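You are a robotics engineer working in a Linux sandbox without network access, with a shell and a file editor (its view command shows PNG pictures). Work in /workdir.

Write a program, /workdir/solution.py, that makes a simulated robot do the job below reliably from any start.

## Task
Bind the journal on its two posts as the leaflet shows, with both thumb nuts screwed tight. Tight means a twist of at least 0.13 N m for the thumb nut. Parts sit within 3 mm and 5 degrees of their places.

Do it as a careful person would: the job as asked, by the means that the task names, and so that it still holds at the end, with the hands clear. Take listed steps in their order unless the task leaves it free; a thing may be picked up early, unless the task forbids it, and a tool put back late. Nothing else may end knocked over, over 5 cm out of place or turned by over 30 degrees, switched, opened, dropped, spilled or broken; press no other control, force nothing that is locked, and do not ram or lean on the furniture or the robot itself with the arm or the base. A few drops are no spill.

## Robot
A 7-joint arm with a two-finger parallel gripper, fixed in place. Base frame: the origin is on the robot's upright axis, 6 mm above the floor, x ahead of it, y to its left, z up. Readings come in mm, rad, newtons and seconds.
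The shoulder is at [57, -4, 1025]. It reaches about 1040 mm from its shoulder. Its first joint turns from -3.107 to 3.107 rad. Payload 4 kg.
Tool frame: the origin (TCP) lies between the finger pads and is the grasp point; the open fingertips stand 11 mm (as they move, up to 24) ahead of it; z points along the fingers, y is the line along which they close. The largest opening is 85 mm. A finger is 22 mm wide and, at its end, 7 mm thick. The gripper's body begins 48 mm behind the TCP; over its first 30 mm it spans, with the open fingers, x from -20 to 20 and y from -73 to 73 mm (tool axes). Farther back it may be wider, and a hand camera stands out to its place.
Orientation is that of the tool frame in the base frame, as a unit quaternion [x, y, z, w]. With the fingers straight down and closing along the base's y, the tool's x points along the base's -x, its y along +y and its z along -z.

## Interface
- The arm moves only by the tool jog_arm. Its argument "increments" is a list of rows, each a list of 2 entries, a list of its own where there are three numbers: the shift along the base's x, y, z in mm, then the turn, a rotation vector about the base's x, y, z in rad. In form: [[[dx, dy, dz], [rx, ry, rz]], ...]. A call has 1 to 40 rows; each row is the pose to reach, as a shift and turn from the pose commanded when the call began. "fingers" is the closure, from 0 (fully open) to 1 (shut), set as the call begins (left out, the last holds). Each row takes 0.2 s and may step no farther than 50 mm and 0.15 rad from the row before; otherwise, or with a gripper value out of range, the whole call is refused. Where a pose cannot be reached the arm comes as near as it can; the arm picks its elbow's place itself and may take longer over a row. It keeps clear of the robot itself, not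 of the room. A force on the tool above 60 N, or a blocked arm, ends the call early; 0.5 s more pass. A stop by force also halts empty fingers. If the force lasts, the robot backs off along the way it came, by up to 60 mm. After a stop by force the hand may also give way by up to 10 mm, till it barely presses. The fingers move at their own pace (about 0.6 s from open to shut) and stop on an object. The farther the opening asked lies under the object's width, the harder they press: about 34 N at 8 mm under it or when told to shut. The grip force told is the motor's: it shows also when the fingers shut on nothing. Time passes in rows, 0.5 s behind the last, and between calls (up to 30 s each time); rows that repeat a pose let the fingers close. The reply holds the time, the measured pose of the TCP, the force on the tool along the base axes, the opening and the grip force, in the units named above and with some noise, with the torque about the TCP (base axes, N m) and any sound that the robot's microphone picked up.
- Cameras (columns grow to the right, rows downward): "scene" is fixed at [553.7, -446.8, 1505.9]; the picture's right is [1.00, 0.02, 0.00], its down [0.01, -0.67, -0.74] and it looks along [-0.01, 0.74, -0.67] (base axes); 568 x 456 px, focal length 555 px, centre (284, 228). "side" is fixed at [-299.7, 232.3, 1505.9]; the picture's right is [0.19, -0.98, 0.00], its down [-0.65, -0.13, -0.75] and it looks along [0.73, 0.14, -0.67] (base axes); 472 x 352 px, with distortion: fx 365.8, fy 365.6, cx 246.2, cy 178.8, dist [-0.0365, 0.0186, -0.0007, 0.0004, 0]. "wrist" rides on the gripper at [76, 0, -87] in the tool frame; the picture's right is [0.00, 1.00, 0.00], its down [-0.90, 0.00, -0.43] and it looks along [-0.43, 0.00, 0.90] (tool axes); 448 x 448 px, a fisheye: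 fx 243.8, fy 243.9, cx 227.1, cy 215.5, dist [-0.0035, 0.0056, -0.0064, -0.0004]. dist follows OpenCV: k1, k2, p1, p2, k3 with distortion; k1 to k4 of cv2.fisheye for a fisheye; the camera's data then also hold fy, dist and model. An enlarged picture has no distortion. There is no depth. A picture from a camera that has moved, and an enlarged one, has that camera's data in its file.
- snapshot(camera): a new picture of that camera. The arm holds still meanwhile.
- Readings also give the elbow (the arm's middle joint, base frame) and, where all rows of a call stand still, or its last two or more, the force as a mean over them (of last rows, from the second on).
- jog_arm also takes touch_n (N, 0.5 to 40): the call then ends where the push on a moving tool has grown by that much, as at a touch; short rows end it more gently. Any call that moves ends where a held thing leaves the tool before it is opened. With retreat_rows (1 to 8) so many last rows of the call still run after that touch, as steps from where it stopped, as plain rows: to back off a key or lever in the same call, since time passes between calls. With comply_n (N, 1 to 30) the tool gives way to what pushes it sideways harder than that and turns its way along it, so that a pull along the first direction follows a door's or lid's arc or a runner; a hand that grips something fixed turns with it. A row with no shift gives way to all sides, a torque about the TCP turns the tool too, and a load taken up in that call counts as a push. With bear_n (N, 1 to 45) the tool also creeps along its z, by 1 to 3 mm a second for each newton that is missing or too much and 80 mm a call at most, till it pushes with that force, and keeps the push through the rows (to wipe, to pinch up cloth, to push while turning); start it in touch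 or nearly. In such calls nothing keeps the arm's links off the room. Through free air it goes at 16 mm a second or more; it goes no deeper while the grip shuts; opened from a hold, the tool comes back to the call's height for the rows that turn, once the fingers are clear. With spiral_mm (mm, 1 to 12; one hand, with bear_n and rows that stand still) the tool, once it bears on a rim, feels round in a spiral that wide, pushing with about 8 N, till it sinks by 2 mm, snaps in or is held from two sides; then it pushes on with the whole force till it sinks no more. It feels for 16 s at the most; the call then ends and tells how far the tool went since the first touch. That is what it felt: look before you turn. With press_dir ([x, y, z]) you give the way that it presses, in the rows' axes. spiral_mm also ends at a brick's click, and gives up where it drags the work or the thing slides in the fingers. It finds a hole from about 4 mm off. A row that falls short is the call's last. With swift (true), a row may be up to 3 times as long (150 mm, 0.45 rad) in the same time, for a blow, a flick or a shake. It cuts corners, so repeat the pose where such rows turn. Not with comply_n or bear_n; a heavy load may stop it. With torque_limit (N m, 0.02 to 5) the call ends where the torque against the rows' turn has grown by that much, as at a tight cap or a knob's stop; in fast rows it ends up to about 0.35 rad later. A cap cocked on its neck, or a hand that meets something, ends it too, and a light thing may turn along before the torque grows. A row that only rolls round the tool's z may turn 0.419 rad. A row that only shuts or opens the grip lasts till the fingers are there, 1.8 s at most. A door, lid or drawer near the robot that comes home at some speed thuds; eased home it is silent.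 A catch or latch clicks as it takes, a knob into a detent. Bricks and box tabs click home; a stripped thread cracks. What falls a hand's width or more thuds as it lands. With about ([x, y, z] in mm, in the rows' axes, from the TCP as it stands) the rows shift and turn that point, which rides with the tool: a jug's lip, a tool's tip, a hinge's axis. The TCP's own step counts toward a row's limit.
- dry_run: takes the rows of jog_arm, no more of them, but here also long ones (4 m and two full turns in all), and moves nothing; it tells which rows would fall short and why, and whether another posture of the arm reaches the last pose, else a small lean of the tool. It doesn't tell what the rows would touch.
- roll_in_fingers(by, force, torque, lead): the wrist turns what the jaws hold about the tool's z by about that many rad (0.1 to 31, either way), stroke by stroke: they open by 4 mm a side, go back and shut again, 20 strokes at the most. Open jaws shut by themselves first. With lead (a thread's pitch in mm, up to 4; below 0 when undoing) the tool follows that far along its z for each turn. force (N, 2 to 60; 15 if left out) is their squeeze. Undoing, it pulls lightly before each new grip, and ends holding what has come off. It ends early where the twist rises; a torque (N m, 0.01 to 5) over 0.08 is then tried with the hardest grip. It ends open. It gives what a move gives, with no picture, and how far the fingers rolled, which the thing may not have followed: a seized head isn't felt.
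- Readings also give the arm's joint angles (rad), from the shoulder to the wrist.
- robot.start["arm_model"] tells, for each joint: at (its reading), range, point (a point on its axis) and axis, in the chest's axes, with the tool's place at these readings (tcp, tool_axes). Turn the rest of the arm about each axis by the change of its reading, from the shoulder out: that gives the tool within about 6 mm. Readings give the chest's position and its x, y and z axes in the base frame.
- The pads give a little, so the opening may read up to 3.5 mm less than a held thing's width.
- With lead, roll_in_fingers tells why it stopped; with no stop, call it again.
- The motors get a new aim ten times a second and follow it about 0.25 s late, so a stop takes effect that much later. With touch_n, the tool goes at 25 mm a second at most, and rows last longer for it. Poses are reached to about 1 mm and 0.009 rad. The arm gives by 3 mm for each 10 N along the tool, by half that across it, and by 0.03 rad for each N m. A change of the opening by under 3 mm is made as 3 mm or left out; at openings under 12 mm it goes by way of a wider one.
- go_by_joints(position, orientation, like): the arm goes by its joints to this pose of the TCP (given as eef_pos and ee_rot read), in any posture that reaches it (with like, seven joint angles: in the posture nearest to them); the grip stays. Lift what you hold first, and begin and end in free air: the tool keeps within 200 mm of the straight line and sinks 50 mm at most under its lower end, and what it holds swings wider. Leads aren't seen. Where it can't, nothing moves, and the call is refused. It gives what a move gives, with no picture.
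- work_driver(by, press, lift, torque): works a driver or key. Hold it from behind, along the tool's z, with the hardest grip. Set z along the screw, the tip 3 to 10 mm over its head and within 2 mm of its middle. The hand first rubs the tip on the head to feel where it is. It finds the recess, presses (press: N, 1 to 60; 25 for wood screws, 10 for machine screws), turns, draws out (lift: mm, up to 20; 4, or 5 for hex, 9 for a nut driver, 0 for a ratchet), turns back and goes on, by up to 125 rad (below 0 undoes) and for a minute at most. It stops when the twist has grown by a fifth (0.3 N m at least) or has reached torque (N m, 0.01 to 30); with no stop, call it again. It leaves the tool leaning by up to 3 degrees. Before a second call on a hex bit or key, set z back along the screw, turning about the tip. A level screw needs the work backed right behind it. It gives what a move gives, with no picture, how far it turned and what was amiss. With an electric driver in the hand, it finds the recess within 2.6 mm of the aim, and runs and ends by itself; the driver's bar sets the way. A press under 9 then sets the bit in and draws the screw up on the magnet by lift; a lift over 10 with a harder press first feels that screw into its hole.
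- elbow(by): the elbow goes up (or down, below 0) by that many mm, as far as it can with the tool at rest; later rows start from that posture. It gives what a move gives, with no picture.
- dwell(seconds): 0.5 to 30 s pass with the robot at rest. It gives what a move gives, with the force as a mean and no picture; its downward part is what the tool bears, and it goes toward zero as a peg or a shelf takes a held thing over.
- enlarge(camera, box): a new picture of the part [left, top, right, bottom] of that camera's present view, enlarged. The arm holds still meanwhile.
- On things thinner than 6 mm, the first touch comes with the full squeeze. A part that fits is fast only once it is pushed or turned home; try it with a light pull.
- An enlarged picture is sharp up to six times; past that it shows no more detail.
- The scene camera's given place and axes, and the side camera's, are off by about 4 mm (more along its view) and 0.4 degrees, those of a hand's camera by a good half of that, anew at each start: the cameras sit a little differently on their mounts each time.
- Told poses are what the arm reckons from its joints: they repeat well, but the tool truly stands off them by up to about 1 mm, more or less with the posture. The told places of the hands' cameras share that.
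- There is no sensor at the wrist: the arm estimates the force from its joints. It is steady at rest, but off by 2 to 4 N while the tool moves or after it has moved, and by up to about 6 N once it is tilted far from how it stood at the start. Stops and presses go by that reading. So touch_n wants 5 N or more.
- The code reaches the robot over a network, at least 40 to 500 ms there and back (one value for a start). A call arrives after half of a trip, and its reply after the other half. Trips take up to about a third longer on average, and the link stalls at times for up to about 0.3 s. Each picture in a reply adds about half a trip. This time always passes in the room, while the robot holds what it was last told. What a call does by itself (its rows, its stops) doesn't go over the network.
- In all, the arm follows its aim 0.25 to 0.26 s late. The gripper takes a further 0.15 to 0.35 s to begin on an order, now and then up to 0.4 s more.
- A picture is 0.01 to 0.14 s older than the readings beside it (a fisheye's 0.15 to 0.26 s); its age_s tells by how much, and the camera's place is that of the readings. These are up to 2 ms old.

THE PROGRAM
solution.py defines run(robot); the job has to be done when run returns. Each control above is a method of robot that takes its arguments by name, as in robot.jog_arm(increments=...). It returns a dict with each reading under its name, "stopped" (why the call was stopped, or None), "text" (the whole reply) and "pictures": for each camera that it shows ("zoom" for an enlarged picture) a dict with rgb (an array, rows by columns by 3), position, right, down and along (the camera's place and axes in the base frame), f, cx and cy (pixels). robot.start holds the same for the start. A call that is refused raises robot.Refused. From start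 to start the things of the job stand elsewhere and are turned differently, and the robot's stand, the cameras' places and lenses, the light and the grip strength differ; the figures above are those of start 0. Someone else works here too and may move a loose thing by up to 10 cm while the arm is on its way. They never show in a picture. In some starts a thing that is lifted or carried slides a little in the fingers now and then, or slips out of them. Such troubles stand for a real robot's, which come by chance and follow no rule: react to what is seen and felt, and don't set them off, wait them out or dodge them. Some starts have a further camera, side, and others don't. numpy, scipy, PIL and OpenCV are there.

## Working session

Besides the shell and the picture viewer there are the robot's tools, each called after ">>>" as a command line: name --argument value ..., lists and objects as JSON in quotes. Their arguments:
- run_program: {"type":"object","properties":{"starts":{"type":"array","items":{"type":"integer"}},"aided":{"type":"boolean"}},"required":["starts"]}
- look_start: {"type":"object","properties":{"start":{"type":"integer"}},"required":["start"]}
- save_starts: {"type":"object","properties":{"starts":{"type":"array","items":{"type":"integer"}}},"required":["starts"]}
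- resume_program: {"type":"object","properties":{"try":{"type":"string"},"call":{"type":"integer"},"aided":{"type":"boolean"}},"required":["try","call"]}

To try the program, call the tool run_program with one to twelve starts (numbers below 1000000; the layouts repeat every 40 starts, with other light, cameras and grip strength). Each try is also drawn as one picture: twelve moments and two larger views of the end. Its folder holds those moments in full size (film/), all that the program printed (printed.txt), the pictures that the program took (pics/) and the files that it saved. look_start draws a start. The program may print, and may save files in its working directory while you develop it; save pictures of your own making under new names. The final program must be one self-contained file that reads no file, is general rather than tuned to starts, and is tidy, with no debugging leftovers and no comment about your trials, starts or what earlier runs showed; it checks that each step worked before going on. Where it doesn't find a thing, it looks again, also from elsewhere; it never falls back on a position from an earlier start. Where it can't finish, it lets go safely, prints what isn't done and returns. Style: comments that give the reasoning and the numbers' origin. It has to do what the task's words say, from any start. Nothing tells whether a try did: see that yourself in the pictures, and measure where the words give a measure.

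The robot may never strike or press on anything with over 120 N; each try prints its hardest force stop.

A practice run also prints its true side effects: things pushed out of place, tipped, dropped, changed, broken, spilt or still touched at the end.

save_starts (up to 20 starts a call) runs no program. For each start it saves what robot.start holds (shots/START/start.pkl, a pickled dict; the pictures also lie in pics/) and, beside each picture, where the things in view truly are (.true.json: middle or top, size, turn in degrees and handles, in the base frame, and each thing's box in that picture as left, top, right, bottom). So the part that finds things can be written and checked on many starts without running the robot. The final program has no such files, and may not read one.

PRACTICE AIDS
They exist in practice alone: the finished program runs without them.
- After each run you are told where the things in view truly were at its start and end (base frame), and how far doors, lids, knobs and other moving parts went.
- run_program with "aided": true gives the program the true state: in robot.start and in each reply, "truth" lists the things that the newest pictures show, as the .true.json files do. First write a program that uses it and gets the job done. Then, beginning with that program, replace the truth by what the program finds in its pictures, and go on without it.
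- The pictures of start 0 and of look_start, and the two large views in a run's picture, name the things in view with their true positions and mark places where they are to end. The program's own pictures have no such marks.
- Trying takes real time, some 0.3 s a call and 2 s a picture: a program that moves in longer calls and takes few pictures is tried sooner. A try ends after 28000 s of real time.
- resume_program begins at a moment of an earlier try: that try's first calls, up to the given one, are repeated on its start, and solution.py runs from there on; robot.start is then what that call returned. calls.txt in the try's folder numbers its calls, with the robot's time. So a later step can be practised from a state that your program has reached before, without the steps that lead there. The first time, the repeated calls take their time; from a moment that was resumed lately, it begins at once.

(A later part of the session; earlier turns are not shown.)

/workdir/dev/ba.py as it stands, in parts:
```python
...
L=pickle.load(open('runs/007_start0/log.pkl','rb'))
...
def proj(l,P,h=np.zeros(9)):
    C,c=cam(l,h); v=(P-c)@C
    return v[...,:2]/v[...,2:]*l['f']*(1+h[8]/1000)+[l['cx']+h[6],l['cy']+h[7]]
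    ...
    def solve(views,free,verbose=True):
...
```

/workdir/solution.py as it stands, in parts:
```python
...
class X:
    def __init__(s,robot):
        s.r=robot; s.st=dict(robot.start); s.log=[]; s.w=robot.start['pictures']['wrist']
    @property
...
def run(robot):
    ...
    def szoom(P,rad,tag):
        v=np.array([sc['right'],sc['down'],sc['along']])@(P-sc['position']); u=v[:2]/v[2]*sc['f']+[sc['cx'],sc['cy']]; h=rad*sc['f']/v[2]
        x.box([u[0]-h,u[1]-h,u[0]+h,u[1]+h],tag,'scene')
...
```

View /tmp/m1.png

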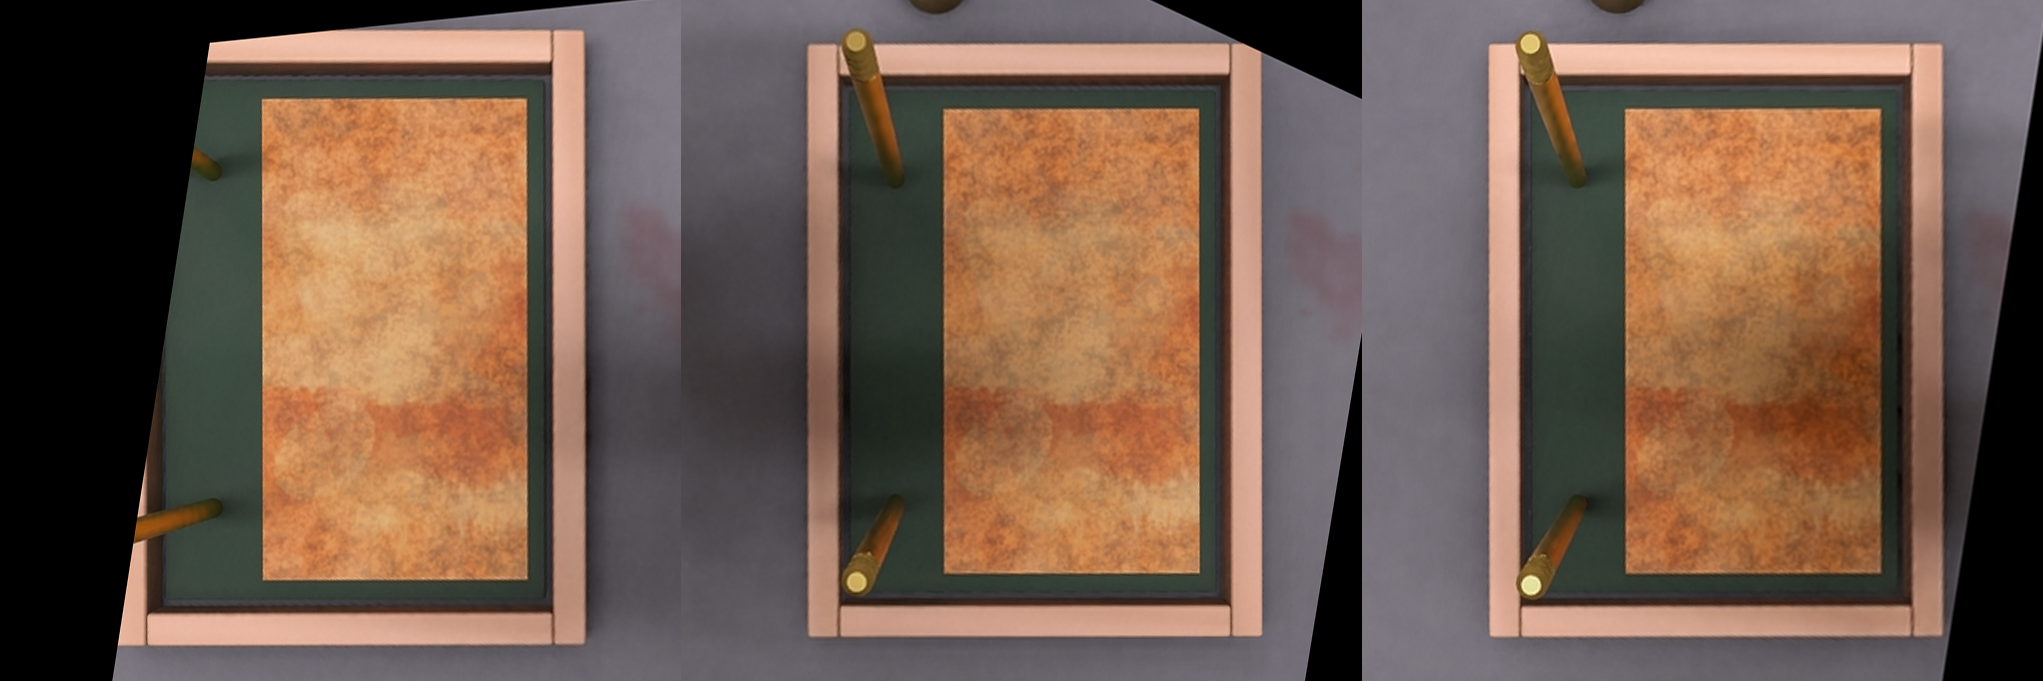

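View /tmp/m2.png

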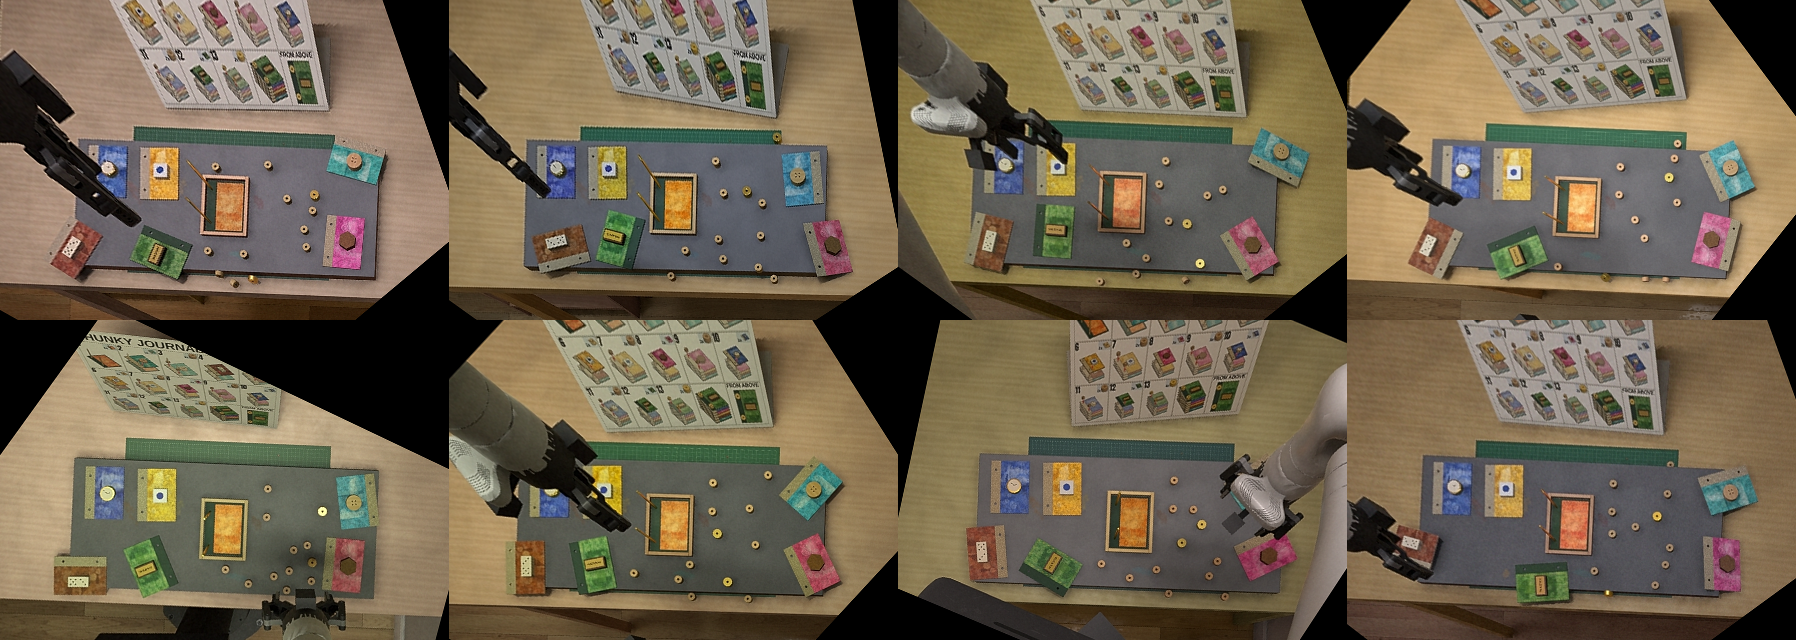

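```bash
mkdir -p /workdir/src && cd /workdir && cat > /tmp/a.py <<'E'
import sys; sys.path.insert(0,'dev')
from ba import *
# pixel-centre convention: same pose, different zooms
def cen(l,P):
    h=np.array([4.212,3.619,-1.474,-0.086,-0.506,4.518,0,0,0])
    u=proj(l,np.array(P),h); x,y=np.round(u).astype(int); r=int(l['f']*2.2/120)+1
    g=l['rgb'][y-r:y+r+1,x-r:x+r+1,1].astype(float); lo=np.median(g[[0,-1]][:,[0,-1]]); w=np.clip((g-.66*g.max())/(.25*g.max()),0,1)
    Y,X=np.mgrid[y-r:y+r+1,x-r:x+r+1]; return np.array([(w*X).sum(),(w*Y).sum()])/w.sum()
c=np.array([518.5,343]); Rz=Rot.from_euler('z',-40.88,degrees=True)
tips=[np.r_[c,0]+Rz.apply([-31.5,y,833.8]) for y in(-42,42)]
for a,b,t in ((5,6,0),(5,7,1),(8,9,0),(8,10,1),(11,12,0),(11,13,1)):
    A,B=L[a],L[b]; ua=cen(A,tips[t])-[A['cx'],A['cy']]; ub=cen(B,tips[t])-[B['cx'],B['cy']]
    print((ub/B['f']-ua/A['f'])/(1/A['f']-1/B['f']))
E
python3 /tmp/a.py
```

```text
[0.274 0.03 ]
[0.914 0.129]
[0.404 0.387]
[ 0.46 -2.03]
[0.582 0.748]
[-1.716  0.777]
```

```bash
cd /workdir && cat > src/a_head.py <<'E'
"""Bind the chunky journal on its two posts and screw both thumb nuts tight.

The leaflet's steps: teal, brown, yellow, pink and blue page, each followed by a spacer bead on
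either post, then the front cover and the two nuts.

Everything is found with the wrist camera, by fitting the parts' edges to enlarged pictures. Each
part is looked at just before it is gripped, measured again in the fingers together with the post
tips, lowered with a force guard and checked where it lies. A part that can't be gripped square (too
far away, or lying on its side) is first set down upright on a free spot.

Units are mm, rad and N. A pose is a 4 x 4 matrix. The board frame has its origin on the board's top
in the middle of the jig, x from the posts to the pages' free edge, y towards the leaflet.
"""
import itertools
from dataclasses import dataclass

import cv2
import numpy as np
from scipy.optimize import least_squares
from scipy.spatial.transform import Rotation

DEG = np.pi / 180
X, Y, Z = np.eye(3)


class Setback(Exception):
    """A step didn't work, but the job can go on after a new look."""


class GiveUp(Exception):
    """The job can't be finished."""


# ---------------------------------------------------------------------------------------- geometry

def pose_of(position=(0, 0, 0), rotation=np.eye(3)):
    pose = np.eye(4)
    pose[:3, :3], pose[:3, 3] = rotation, position
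    return pose


def turn(vector):
    return Rotation.from_rotvec(vector).as_matrix()


def turn_vector(rotation):
    return Rotation.from_matrix(rotation).as_rotvec()


def inverse(pose):
    return pose_of(-pose[:3, :3].T @ pose[:3, 3], pose[:3, :3].T)


def apply(pose, points):
    return np.asarray(points) @ pose[:3, :3].T + pose[:3, 3]


def shifted(pose, by):
    """The pose moved along the axes that it is given in."""
    return pose_of(by) @ pose


def nudged(pose, step):
    """The pose moved along (step[:3]) and turned about (step[3:]) its own axes."""
    return pose @ pose_of(step[:3], turn(step[3:]))


def unit(vectors):
    vectors = np.asarray(vectors, float)
    return vectors / np.maximum(np.linalg.norm(vectors, axis=-1, keepdims=True), 1e-12)


def wrap(angle):
    return (angle + np.pi) % (2 * np.pi) - np.pi


def angle_between(a, b):
    return float(np.arccos(np.clip(unit(a) @ unit(b), -1, 1)))


def swing(a, b):
    """The smallest turn, as a vector, that takes direction a to direction b."""
    return unit(np.cross(a, b)) * angle_between(a, b)


def heading(rotation):
    return float(np.arctan2(rotation[1, 0], rotation[0, 0]))


def level(pose):
    """The pose with its z axis set upright."""
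    return pose_of(pose[:3, 3], turn(swing(pose[:3, 2], Z)) @ pose[:3, :3])


def fingers_down(yaw=0.0, lean=(0, 0, 0)):
    """Tool axes with the fingers down, turned about the vertical and then leant by a turn vector."""
    return turn(lean) @ turn(Z * yaw) @ np.diag([-1.0, 1.0, -1.0])


def yaw_and_lean(rotation):
    """The inverse of fingers_down."""
    lean = swing(-Z, rotation[:, 2])
    return heading(turn(-lean) @ rotation @ np.diag([-1.0, 1.0, -1.0])), lean


def rectangle(x0, x1, y0, y1):
    return np.array([[x0, y0], [x1, y0], [x1, y1], [x0, y1]], float)


def polygon(radius, corners, centre=(0, 0), phase=0.0):
    angles = phase + np.arange(corners) * 2 * np.pi / corners
    return np.c_[np.cos(angles), np.sin(angles)] * radius + centre


def at_height(outline, z):
    return np.c_[outline, np.full(len(outline), float(z))]

E
cat > src/b_parts.py <<'E'

# ----------------------------------------------------------------- the parts and the hand, as sizes
# All sizes were measured in rectified wrist pictures, good to about 0.3 mm.

BOARD = rectangle(-375, 375, -157.5, 157.5)
TABLE_Z = -18.0                                   # the board is this thick
JIG, JIG_HEIGHT = rectangle(-56.5, 56.5, -74, 74), 10.0
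SHEET, SHEET_THICKNESS = rectangle(-47.5, 47.5, -65, 65), 3.0    # pages and covers alike
PRINT = rectangle(-23.5, 47.5, -65, 65)           # the coloured part, beside the spine strip
PANEL = rectangle(-23.5, 42.75, -60.25, 60.25)    # the orange paper inside the back cover
PANEL_Z = 3.3
HOLES, HOLE_RADIUS = np.array([[-35.5, -42.0], [-35.5, 42.0]]), 3.2
POST_HEIGHT, POST_RADIUS, TIP_RADIUS = 82.0, 2.5, 1.5            # the tip is chamfered to a flat
ORNAMENT_X = 11.5                                 # each page's ornament is the only thing to grip
RING_HEIGHT = 10.0                                # beads and nuts alike


@dataclass(frozen=True, eq=False)
class Page:
    """A kind of page. Its frame: the middle of the upper face, z up, x away from the holes."""
    name: str
    hue: float            # of the print, in degrees, with the board taken as grey
    ornament: np.ndarray  # outline
    height: float         # of the ornament
    grips: tuple          # directions in which the fingers can close on it, in degrees from x


@dataclass(frozen=True)
class Ring:
    """A bead or a nut. Its frame: the middle, z along the bore."""
    name: str
    radius: float
    bore: float           # radius


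def _block(length, width):
    return rectangle(ORNAMENT_X - length / 2, ORNAMENT_X + length / 2, -width / 2, width / 2)


_ANY_WAY = tuple(range(0, 180, 15))
PAGES = (  # in the leaflet's order
    Page("teal page", 176, polygon(19.0, 32, (ORNAMENT_X, 0)), 10, _ANY_WAY),
    Page("brown page", 12, _block(25, 50), 10, (0, 90)),
    Page("yellow page", 42, _block(34, 34), 10, (0, 90)),
    Page("pink page", 332, polygon(22.0, 6, (ORNAMENT_X, 0), 30 * DEG), 10, (0, 60, 120)),
    Page("blue page", 218, polygon(17.7, 32, (ORNAMENT_X, 0)), 10, _ANY_WAY),
    Page("front cover", 105, _block(50, 28), 9, (0, 90)),
)
BEAD = Ring("spacer bead", 8.75, 3.0)
NUT = Ring("thumb nut", 10.4, 3.0)

CAMERA_MOUNT = pose_of([75.7, 0.1, -87.3],        # as drawn; the true one is calibrated at each start
                       turn(Y * -25.5 * DEG) @ np.array([[0.0, -1, 0], [1, 0, 0], [0, 0, 1]]))
STROKE = 85.0                                     # the widest opening
PAD_HALF_WIDTH = 11.0
PALM_Z = -48.0


def fingertip_z(opening):
    """The fingers swing on 57 mm links, so their tips advance from 11 to 24 mm as they close."""
    return 11 + 0.96 * (np.sqrt(57.15 ** 2 - (opening / 2 - 4.95) ** 2) - 43.1)


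def hand_boxes(opening):
    """The hand as boxes (low corner, high corner) in the tool frame; the first four are the fingers."""
    half, tip = opening / 2, fingertip_z(opening)
    one_side = [((-11, half, tip - 37), (11, half + 7.5, tip)),             # pad
                ((-9, half + 7, tip - 37), (9, half + 14, tip - 5)),        # the finger's back
                ((-15, half - 3, tip - 55), (15, half + 34, tip - 32)),     # knuckle
                ((-18, 5, -95), (18, 73, tip - 55))]                        # links
    boxes = []
    for (x0, y0, z0), (x1, y1, z1) in one_side:
        boxes += [((x0, y0, z0), (x1, y1, z1)), ((x0, -y1, z0), (x1, -y0, z1))]
    boxes += [((-20, -38, -100), (20, 38, PALM_Z)),                         # palm
              ((-54, -16, -121), (-30, 16, -80)),                           # plug
              ((-38, -38, -200), (38, 38, -98)),                            # body
              ((-48, -48, -350), (48, 48, -200)),                           # wrist
              ((37, -49, -168), (78, 49, -130)),                            # the arm's own camera
              ((38, -15, -122), (98, 15, -79))]                             # hand camera
    return np.array(boxes, float)

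E
cat > src/c_vision.py <<'E'

# ------------------------------------------------------------------------------ pictures and edges

class View:
    """An enlarged (hence distortion-free) wrist picture, with the camera's calibrated pose."""

    def __init__(self, picture, correction, opening):
        axes = np.array([picture["right"], picture["down"], picture["along"]]).T
        self.told = pose_of(picture["position"], Rotation.from_matrix(axes).as_matrix())
        self.pose = self.told @ correction
        self.tool = self.told @ inverse(CAMERA_MOUNT)
        self.opening = opening
        self.f = float(picture["f"])
        self.centre = np.array([picture["cx"], picture["cy"]]) - 0.5  # told from the pixel's corner
        self.rgb = np.asarray(picture["rgb"], np.float32)
        self._blurred = {0: self.rgb}
        self._fields = {}

    @property
    def eye(self):
        return self.pose[:3, 3]

    def project(self, points):
        local = (np.asarray(points) - self.eye) @ self.pose[:3, :3]
        return local[..., :2] / np.maximum(local[..., 2:], 1e-6) * self.f + self.centre

    def pixel_size(self, point):
        return float((np.asarray(point) - self.eye) @ self.pose[:3, 2]) / self.f

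    def onto_plane(self, pixels, point, normal=Z):
        flat = (np.asarray(pixels, float) - self.centre) / self.f
        rays = np.concatenate([flat, np.ones_like(flat[..., :1])], -1) @ self.pose[:3, :3].T
        return self.eye + rays * (((point - self.eye) @ normal) / (rays @ normal))[..., None]

    def shows(self, points, border=3):
        """Which points are inside the picture and not behind the fingers or the palm."""
        pixels = self.project(points)
        inside = ((pixels > border) & (pixels < np.array(self.rgb.shape[1::-1]) - 1 - border)).all(-1)
        to_tool = inverse(self.tool)
        eye = apply(to_tool, self.eye)
        rays = apply(to_tool, points) - eye + 1e-9
        for box in hand_boxes(self.opening)[:9]:
            a, b = (box[0] - 0.4 - eye) / rays, (box[1] + 0.4 - eye) / rays
            enter, leave = np.minimum(a, b).max(-1), np.maximum(a, b).min(-1)
            inside &= ~((enter < leave) & (enter < 1) & (leave > 0))
        return inside

    def blurred(self, sigma):
        key = round(sigma * 2) / 2
        if key not in self._blurred:
            self._blurred[key] = cv2.GaussianBlur(self.rgb, (0, 0), key)
        return self._blurred[key]

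    def colours(self, pixels, sigma=0):
        return sample(self.blurred(sigma), pixels)

    def edge_field(self, sigma):
        """Per pixel, an edge's doubled direction as a vector, of length 1 for any clear edge."""
        key = max(1.0, round(sigma * 2) / 2)
        if key not in self._fields:
            image = np.log(self.blurred(key) + 15)  # ratios, so that shade doesn't matter
            gx, gy = (cv2.Sobel(image, -1, *d, scale=key / 8) for d in ((1, 0), (0, 1)))
            field = np.dstack([(gx * gx - gy * gy).sum(2), 2 * (gx * gy).sum(2)])
            size = np.linalg.norm(field, axis=2, keepdims=True) + 1e-9
            self._fields[key] = field / size * np.sqrt(size) / (np.sqrt(size) + 0.06)
        return self._fields[key]

    def from_above(self, frame, xs, ys):
        """The picture laid onto the frame's xy plane (rows follow ys), and where it is valid."""
        points = apply(frame, np.dstack([*np.meshgrid(xs, ys), np.zeros((len(ys), len(xs)))]))
        shrink = abs(xs[1] - xs[0]) / self.pixel_size(points[len(ys) // 2, len(xs) // 2])
        return self.colours(self.project(points), 0.4 * shrink if shrink > 1.3 else 0), self.shows(points)


def sample(image, pixels):
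    """The image's values at fractional pixels, for any shape of array."""
    flat = np.asarray(pixels, np.float32).reshape(-1, 2)
    rows = -(-len(flat) // 1024)
    grid = np.resize(flat, (rows, 1024, 2))
    values = cv2.remap(image, grid, None, cv2.INTER_LINEAR, borderMode=cv2.BORDER_REPLICATE)
    return values.reshape(rows * 1024, -1)[:len(flat)].reshape(*np.shape(pixels)[:-1], -1)


# An edge model is a function that, given the camera's place in the thing's own frame, returns the
# edges in sight as rows [point, direction, darker]. Where darker is 1 the picture has to get darker
# to the right of the direction (seen from above); that tells a rim from the foot of its wall.

def outline_edges(outline, z, spacing, darker=0.0):
    """Points along an anticlockwise outline (clockwise for a hole), clear of its corners."""
    rows = []
    for a, b in zip(outline, np.roll(outline, -1, 0)):
        count = max(1, round(np.linalg.norm(b - a) / spacing))
        for share in (np.arange(count) + 0.5) / count:
            rows.append([*(a + share * (b - a)), z, *unit(b - a), 0, darker])
    return np.array(rows)


def circle_edges(centre, radius, count, darker=0.0):
    """Points on a level circle; a negative radius makes it a hole."""
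    out = at_height(polygon(1, count), 0)
    return np.c_[centre + out * abs(radius), np.cross(Z, out) * np.sign(radius), np.full(count, darker)]


def wall_in_sight(edges, eye):
    """Sine of the angle under which the wall below each point of a rim is seen."""
    return (np.cross(edges[:, 3:6], Z) * unit(eye - edges[:, :3])).sum(1)


def with_shaded_wall(edges, eye):
    return np.c_[edges[:, :6], wall_in_sight(edges, eye) > 0.05]


def edge_pixels(view, model, pose):
    """The model's visible edge points in the picture: rows, pixels and normals to the right."""
    rows = model(apply(inverse(pose), view.eye))
    rows = rows[view.shows(apply(pose, rows[:, :3]))]
    pixels = view.project(apply(pose, rows[:, :3]))
    along = unit(view.project(apply(pose, rows[:, :3] + 0.1 * rows[:, 3:6])) - pixels)
    return rows, pixels, np.c_[-along[:, 1], along[:, 0]]


def seek_edges(view, pixels, normals, darker, reach):
    """Distance in pixels from each point to the best edge across it, and that edge's contrast."""
    step = max(0.5, reach / 8)
    offsets = np.arange(-np.ceil(reach / step) - 2, np.ceil(reach / step) + 3) * step
    along = np.c_[normals[:, 1], -normals[:, 0]]
    grid = (pixels[:, None, None] + offsets[:, None, None] * normals[:, None, None]
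            + np.arange(-2, 3)[:, None] * max(1, step) * along[:, None, None])
    profile = view.colours(grid, max(0.5, 0.7 * step)).mean(2)  # the mean along it calms the texture
    slope = profile[:, 2:] - profile[:, :-2]
    strength = np.linalg.norm(slope, axis=2)
    strength[(slope.sum(2) > 0) & (darker[:, None] > 0)] = 0
    left, mid, right = strength[:, :-2], strength[:, 1:-1], strength[:, 2:]
    offsets = offsets[2:-2]
    merit = mid * ((mid >= left) & (mid > right)) * np.exp(-(offsets / reach) ** 2)
    at = np.arange(len(pixels)), merit.argmax(1)
    curve = np.minimum(left[at] - 2 * mid[at] + right[at], -1e-6)
    distance = offsets[at[1]] + step * np.clip(0.5 * (left[at] - right[at]) / curve, -0.5, 0.5)
    contrast = mid[at] / (profile[:, 2:-2][at].mean(1) + 20) * (merit[at] > 0)
    return distance, contrast


FREE = np.array([30, 30, 30, 1, 1, 1.0])  # how far each of a pose's six numbers may be off its guess


def fit_edges(views, model, guess, reaches, slack=FREE):
    """The pose that lays the model's edges on the pictures' edges, sought within ever shorter
    reaches (mm). Robust weights let hidden or wrongly matched stretches drop out."""
    step = np.zeros(6)
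    probes = np.diag([0.01, 0.01, 0.01, 1e-4, 1e-4, 1e-4])
    for reach in reaches:
        matches = []
        for view in views:
            rows, pixels, normals = edge_pixels(view, model, nudged(guess, step))
            if len(rows):
                size = view.pixel_size(guess[:3, 3])
                distance, contrast = seek_edges(view, pixels, normals, rows[:, 6], max(1.5, reach / size))
                matches.append((view, rows[:, :3], pixels + distance[:, None] * normals,
                                normals * size, np.clip(contrast / 0.15, 0, 1) ** 2))
        if not matches:
            break

        def misfit(trial):
            pose = nudged(guess, trial)
            return np.concatenate([((view.project(apply(pose, points)) - found) * normals).sum(1)
                                   for view, points, found, normals, _ in matches])

        trust = np.concatenate([match[4] for match in matches])
        error = misfit(step)
        slopes = np.array([(misfit(step + probe) - error) / probe.sum() for probe in probes]).T
        change = np.zeros(6)
        for scale in (reach, reach / 2, reach / 3, reach / 4, reach / 4):
            weight = trust / (1 + ((error + slopes @ change) / scale) ** 2) ** 2 / 0.3 ** 2
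            change = -np.linalg.solve(slopes.T @ (slopes * weight[:, None]) + np.diag(slack ** -2.0),
                                      slopes.T @ (error * weight) + step / slack ** 2)
        step = step + change
    return nudged(guess, step)


def edge_support(view, model, pose, tolerance=0.3):
    """The share of the model's edges in sight that the picture bears out (0 if few are in sight)."""
    rows, pixels, normals = edge_pixels(view, model, pose)
    if len(rows) < 0.3 * len(model(apply(inverse(pose), view.eye))):
        return 0.0
    tolerance = max(0.8, tolerance / view.pixel_size(pose[:3, 3]))
    distance, contrast = seek_edges(view, pixels, normals, rows[:, 6], 4 * tolerance)
    return float(np.mean((np.abs(distance) < tolerance) * np.clip(contrast / 0.06, 0, 1)))


def slide_model(view, model, pose, reach, normal=Z, blur=0.4):
    """Slide the model over the picture by up to reach, in the plane with that normal, to where its
    edges agree best. Returns the agreement (-1 to 1) and the pose."""
    rows, pixels, normals = edge_pixels(view, model, pose)
    if len(rows) < 12:
        return -1.0, pose
    size = view.pixel_size(pose[:3, 3])
    sigma = max(1.0, blur / size)
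    steps = np.arange(-round(reach / size / sigma), round(reach / size / sigma) + 1) * sigma
    shifts = np.dstack(np.meshgrid(steps, steps)).reshape(-1, 2)
    doubled = np.c_[normals[:, 0] ** 2 - normals[:, 1] ** 2, 2 * normals[:, 0] * normals[:, 1]]
    scores = (sample(view.edge_field(sigma), pixels + shifts[:, None]) * doubled).sum(2).mean(1)
    place = view.onto_plane(view.project(pose[:3, 3]) + shifts[scores.argmax()], pose[:3, 3], normal)
    return float(scores.max()), pose_of(place, pose[:3, :3])

E
cat > src/e_arm.py <<'E'

# ----------------------------------------------------------------------------------------- the arm

class Arm:
    """Moves, grip and pictures, in absolute poses."""

    def __init__(self, robot):
        self.robot = robot
        self.correction = np.eye(4)  # from the camera's told pose to its true one
        self.fisheye = robot.start["pictures"]["wrist"]
        model = robot.start["arm_model"]
        points = np.array(model["point"])
        self.shoulder = np.array([*points[0, :2], points[1, 2]]) + robot.start["chest position"]
        self.upper_arm = np.linalg.norm(points[3] - points[1])
        self.forearm = np.linalg.norm(points[5] - points[3])
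        self.hand = np.linalg.norm(model["tcp"] - points[5])
        self.read(robot.start)
        self.aim = self.pose.copy()

    def read(self, reply):
        self.pose = pose_of(reply["eef_pos"], Rotation.from_quat(reply["ee_rot"]).as_matrix())
        self.joints = np.array(reply["joint angles"])
        self.opening = float(reply["opening"])
        self.force = np.array(reply.get("mean force", reply["contact_force"]))
        return reply

    def outwards(self, point):
        return unit((point - self.shoulder) * [1, 1, 0])

    def posture(self, pose):
        """Joint angles for a tool pose with the elbow straight up; None if that is out of reach or
        near a joint's end or a singularity."""
        wrist = pose[:3, 3] - self.hand * pose[:3, 2] - self.shoulder
        span, a, b = np.linalg.norm(wrist), self.upper_arm, self.forearm
        bend = np.arccos(np.clip((span ** 2 - a * a - b * b) / (2 * a * b), -1, 1))
        swivel = np.arctan2(wrist[1], wrist[0])
        lift = np.arccos(wrist[2] / span) - np.arctan2(b * np.sin(bend), a + b * np.cos(bend))
        rest = (turn(Z * swivel) @ turn(Y * (lift + bend))).T @ pose[:3, :3]
        twist, nod = -np.arctan2(rest[1, 2], rest[0, 2]), np.arccos(np.clip(rest[2, 2], -1, 1))
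        if not (0.3 < bend < 2.45 and 0.3 < nod < 1.95 and abs(twist) < 1.5):
            return None
        return np.array([swivel, lift, 0, bend, twist, nod, wrap(np.pi - np.arctan2(rest[2, 1], -rest[2, 0]))])

    def strain(self, pose):
        """A cost for choosing between poses: roll to get there, and nearness to the joints' ends."""
        joints = self.posture(pose)
        if joints is None:
            return np.inf
        return (2 * abs(joints[6] - self.joints[6]) + 150 * max(0, abs(joints[6]) - 2.85)
                + 25 * max(0, 0.55 - joints[3]) + 40 * max(0, joints[3] - 2.3) + 3 * abs(joints[4]))

    def way_to(self, goal):
        """The tool's pose on the straight way to the goal, as a function of the share done. The tool
        rolls in the direction that keeps the last joint, which can't go all round, off its ends."""
        start = self.aim
        (yaw, lean), (end_yaw, end_lean) = yaw_and_lean(start[:3, :3]), yaw_and_lean(goal[:3, :3])
        roll = wrap(end_yaw - yaw)
        joints = self.posture(goal)
        if joints is not None:
            # With the fingers down, the last joint's angle is the yaw less the first joint's.
            ends_at = self.joints[6] + roll - (joints[0] - self.joints[0])
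            roll += 2 * np.pi * round((joints[6] - ends_at) / (2 * np.pi))
        return lambda share: pose_of(start[:3, 3] + share * (goal[:3, 3] - start[:3, 3]),
                                     fingers_down(yaw + share * roll, lean + share * (end_lean - lean)))

    def jog(self, poses, **options):
        """One call through these poses. Rows count from the pose last commanded, which the arm
        rounds to 0.8 mm and 0.009 rad; so that aim is kept, and only held to within half such a
        step of the readings."""
        rows = [[(pose[:3, 3] - self.aim[:3, 3]).tolist(),
                 turn_vector(pose[:3, :3] @ self.aim[:3, :3].T).tolist()] for pose in poses]
        reply = self.read(self.robot.jog_arm(increments=rows, **options))
        off = poses[-1][:3, 3] - self.pose[:3, 3]
        off_turn = turn_vector(poses[-1][:3, :3] @ self.pose[:3, :3].T)
        short = np.linalg.norm(off) > 3 or np.linalg.norm(off_turn) > 0.03
        if reply["stopped"] or short:
            self.aim = self.pose.copy()
            return False
        self.aim = pose_of(self.pose[:3, 3] + np.clip(off, -0.55, 0.55),
                           turn(np.clip(off_turn, -0.007, 0.007)) @ self.pose[:3, :3])
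        return True

    def follow(self, poses, pace, **options):
        """Go along densely given poses at pace mm (or 0.12 rad) a row. False if the arm stopped."""
        poses = [self.aim, *poses]
        lengths = [max(np.linalg.norm(b[:3, 3] - a[:3, 3]) / pace,
                       np.linalg.norm(turn_vector(b[:3, :3] @ a[:3, :3].T)) / 0.12, 1e-6)
                   for a, b in zip(poses, poses[1:])]
        done = np.r_[0, np.cumsum(lengths)]
        rows = []
        for mark in np.linspace(0, done[-1], int(np.ceil(done[-1])) + 1)[1:]:
            i = min(np.searchsorted(done, mark) - 1, len(lengths) - 1)
            a, b, share = poses[i], poses[i + 1], (mark - done[i]) / lengths[i]
            rows.append(pose_of(a[:3, 3] + share * (b[:3, 3] - a[:3, 3]),
                                turn(share * turn_vector(b[:3, :3] @ a[:3, :3].T)) @ a[:3, :3]))
        rows.append(rows[-1])  # lets the arm settle before a picture
        # 24 rows turn by less than half a turn, where a rotation vector would flip.
        return all(self.jog(rows[i:i + 24], **options) for i in range(0, len(rows), 24))

    def move(self, goal, pace=30, **options):
        return self.follow([goal], pace, **options)

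    def set_opening(self, opening):
        closure = float(np.clip(1 - opening / STROKE, 0, 1))
        self.jog([self.aim] * 5, fingers=closure)

    def raise_elbow(self):
        """Jogging lets the elbow drift sideways, which uses up the wrist's range. For free air only."""
        joints = self.posture(self.aim)
        if joints is None or abs(self.joints[2]) < 0.3 or abs(joints[6] - self.joints[6]) > 1:
            return
        try:
            self.read(self.robot.go_by_joints(position=self.aim[:3, 3].tolist(), like=joints.tolist(),
                                              orientation=Rotation.from_matrix(self.aim[:3, :3]).as_quat().tolist()))
        except self.robot.Refused:
            pass

    def picture(self, points):
        """An enlargement that takes in these points, as far as they are in the camera's field."""
        local = apply(inverse(self.pose @ CAMERA_MOUNT @ self.correction), points)
        off_axis = np.arctan2(np.hypot(local[:, 0], local[:, 1]), local[:, 2])
        lens = self.fisheye
        pixels = unit(local[:, :2]) * lens["f"] * off_axis[:, None] + [lens["cx"], lens["cy"]]
        size = np.array(lens["rgb"].shape[1::-1])
        low, high = np.clip(pixels.min(0), 0, size), np.clip(pixels.max(0), 0, size)
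        half = np.maximum((high - low) / 2, size / 14)  # past six times it gets no sharper
        middle = np.clip((low + high) / 2, half, size - half)
        box = [int(round(value)) for value in (*(middle - half), *(middle + half))]
        reply = self.robot.enlarge(camera="wrist", box=box)
        return View(reply["pictures"]["zoom"], self.correction, self.opening)

    def picture_round(self, point, radius):
        return self.picture(point + at_height(polygon(radius, 12), 0))

E
cat > src/d_find.py <<'E'

# ------------------------------------------------------------------------------ finding the things

def panel_model(_eye):
    return outline_edges(PANEL, PANEL_Z, 3, darker=1)


def jig_model(eye):
    return with_shaded_wall(outline_edges(JIG, JIG_HEIGHT, 4), eye)


def fill(shape, outline, value, origin, cell, into=None):
    """An image (rows along y) with the outline filled in."""
    into = np.zeros(shape, np.float32) if into is None else into
    cv2.fillPoly(into, [np.round((outline - origin) / cell * 16).astype(np.int32)], value, shift=4)
    return into


def find_jig(view, centre):
    """The board's rough pose: a light frame round an orange panel on dark green, on grey."""
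    cell, origin = 3.0, np.array([-69.0, -87.0])
    template = np.full((59, 47, 3), 110, np.float32)
    for outline, colour in ((JIG, (215, 170, 140)), (SHEET, (45, 60, 45)), (PANEL, (210, 135, 75))):
        fill(None, outline, colour, origin, cell, template)
    steps = np.arange(-480, 481, cell)
    best = 0.0, None
    for yaw in np.arange(0, 360, 6) * DEG:
        frame = pose_of(centre, turn(Z * yaw))
        image, valid = view.from_above(frame, steps, steps)
        image[~valid] = 110
        _, score, _, corner = cv2.minMaxLoc(cv2.matchTemplate(image, template, cv2.TM_CCOEFF_NORMED))
        if score > best[0]:
            best = score, frame @ pose_of([*(steps[list(corner)] - origin), 0])
    return best

E
cat > dev/log.py <<'E'

# ---- development only: keep every view
import pickle as _pk, time as _tm
LOG=[]; TAG=['']
_vi=View.__init__
def _init(self,picture,correction,opening):
    _vi(self,picture,correction,opening); LOG.append(dict(picture=picture,correction=correction.copy(),opening=opening,tag=TAG[0]))
View.__init__=_init
def save_log(**kw): _pk.dump(dict(log=LOG,**kw),open('log.pkl','wb'))
E
cat > dev/e4.py <<'E'
def run(robot):
    np.set_printoptions(precision=3,suppress=True,linewidth=200)
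    arm=Arm(robot)
    sc=robot.start['pictures']['scene']
    aim=sc['position']+sc['along']*(755-sc['position'][2])/sc['along'][2]
    out=arm.outwards(aim); az=np.arctan2(out[1],out[0])
    def travel(goal):
        w=arm.way_to(goal); ok=arm.follow([w(s) for s in np.linspace(0,1,30)[1:]],40)
        if not ok: print('SHORT',goal[:3,3],arm.joints,arm.posture(goal))
    p=arm.shoulder+out*460; p[2]=1140
    travel(pose_of(p,fingers_down(az+np.pi))); arm.raise_elbow()
    c=arm.shoulder+out*500; c[2]=760
    TAG[0]='first'; v=arm.picture_round(c,420)
    sc_,B=find_jig(v,c); print('jig',sc_,B[:3,3],heading(B)/DEG)
    B=shifted(B,[0,0,-5])
    TAG[0]='jig0'; v=arm.picture_round(B[:3,3],110)
    both=lambda eye: np.r_[panel_model(eye),jig_model(eye)]
    B=fit_edges([v],both,B,(5,3,2,1),np.array([30,30,30,1e-4,1e-4,1])); print(B[:3,3],heading(B)/DEG,edge_support(v,both,B))
    TAG[0]='calib'
    down=fingers_down(np.pi*1.5)
    for roll,lean in ((0,(0,0,0)),(0,(.4,0,0)),(-1.7,(0,.4,0)),(-1.7,(0,-.4,0)),(1.7,(-.3,0,0)),(1.7,(.3,.3,0))):
        R=B[:3,:3]@fingers_down(np.pi*1.5+roll,lean)
        travel(pose_of(apply(B,[5,0,0])-R@[35,0,135 if any(lean) else 125]-Z*-12*any(lean),R))
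        arm.picture(apply(B,at_height(JIG*1.12,0)))
    TAG[0]='over'
    R=B[:3,:3]@fingers_down(np.pi*1.5)
    travel(pose_of(apply(B,[0,-50,380]),R)); arm.raise_elbow()
    arm.picture(apply(B,at_height(outline_edges(rectangle(-480,480,-240,260),0,100)[:,:2],0)))
    TAG[0]='tile'
    for x,y in itertools.product((-330,-110,110,330),(-100,110)):
        arm.picture(apply(B,at_height(rectangle(x-125,x+125,y-120,y+120),0)))
    TAG[0]='page'
    for t in robot.start['truth']:
        if 'bead' not in t['name']: arm.picture_round(np.array(t['centre']),95)
    save_log(B=B,truth=robot.start['truth'])
E
cat src/[a-e]_*.py dev/log.py dev/e4.py > solution.py
```

```text
(no output)
```

>>> run_program --starts '[0]' --aided true

```text
start 0: the program ran to its end; ended at 59 s after 34 calls; force stops 0; side effects: none; picture: runs/010_start0/film.png
truly, at the start (base frame, mm): teal journal page middle [853.0, 231.0, 759.0], turned -144.0 degrees; spacer bead middle [419.0, 275.0, 757.0], turned 178.0 degrees; spacer bead middle [417.0, 185.0, 743.0], turned -164.0 degrees; brown journal page middle [157.0, 499.0, 759.0], turned -70.0 degrees; spacer bead middle [483.0, 214.0, 757.0], turned -166.0 degrees; spacer bead middle [654.0, 256.0, 757.0], turned 48.0 degrees; yellow journal page middle [443.0, 510.0, 759.0], turned -39.0 degrees; spacer bead middle [616.0, 131.0, 757.0], turned -8.0 degrees; spacer bead middle [640.0, 169.0, 757.0], turned 19.0 degrees; pink journal page middle [698.0, 87.0, 759.0], turned -44.0 degrees; spacer bead middle [565.0, 429.0, 757.0], turned -34.0 degrees; spacer bead middle [402.0, 226.0, 743.0], turned -41.0 degrees; blue journal page middle [345.0, 595.0, 759.0], turned -40.0 degrees; spacer bead middle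 [686.0, 193.0, 757.0], turned 94.0 degrees; spacer bead middle [670.0, 352.0, 757.0], turned 139.0 degrees; front cover middle [324.0, 352.0, 758.0], turned -151.0 degrees
truly, at the end (base frame, mm): teal journal page middle [853.0, 231.0, 759.0], turned -144.0 degrees; spacer bead middle [419.0, 275.0, 757.0], turned 178.0 degrees; spacer bead middle [417.0, 185.0, 743.0], turned -164.0 degrees; brown journal page middle [157.0, 499.0, 759.0], turned -70.0 degrees; spacer bead middle [483.0, 214.0, 757.0], turned -166.0 degrees; spacer bead middle [654.0, 256.0, 757.0], turned 48.0 degrees; yellow journal page middle [443.0, 510.0, 759.0], turned -39.0 degrees; spacer bead middle [616.0, 131.0, 757.0], turned -8.0 degrees; spacer bead middle [640.0, 169.0, 757.0], turned 19.0 degrees; pink journal page middle [698.0, 87.0, 759.0], turned -44.0 degrees; spacer bead middle [565.0, 429.0, 757.0], turned -34.0 degrees; spacer bead middle [402.0, 226.0, 743.0], turned -41.0 degrees; blue journal page middle [345.0, 595.0, 759.0], turned -40.0 degrees; spacer bead middle [686.0, 193.0, 757.0], turned 94.0 degrees; spacer bead middle [670.0, 352.0, 757.0], turned 139.0 degrees; front cover middle [324.0, 352.0, 758.0], turned -151.0 degrees
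jig 0.8328474164009094 [522.273 340.207 760.   ] -41.99999999999999
[520.11  341.221 759.675] -40.94069318315866 0.6850393414497375
SHORT [579.07  348.592 899.313] [ 1.058  1.414  1.948  0.789 -1.487  2.051 -3.06 ] None
```

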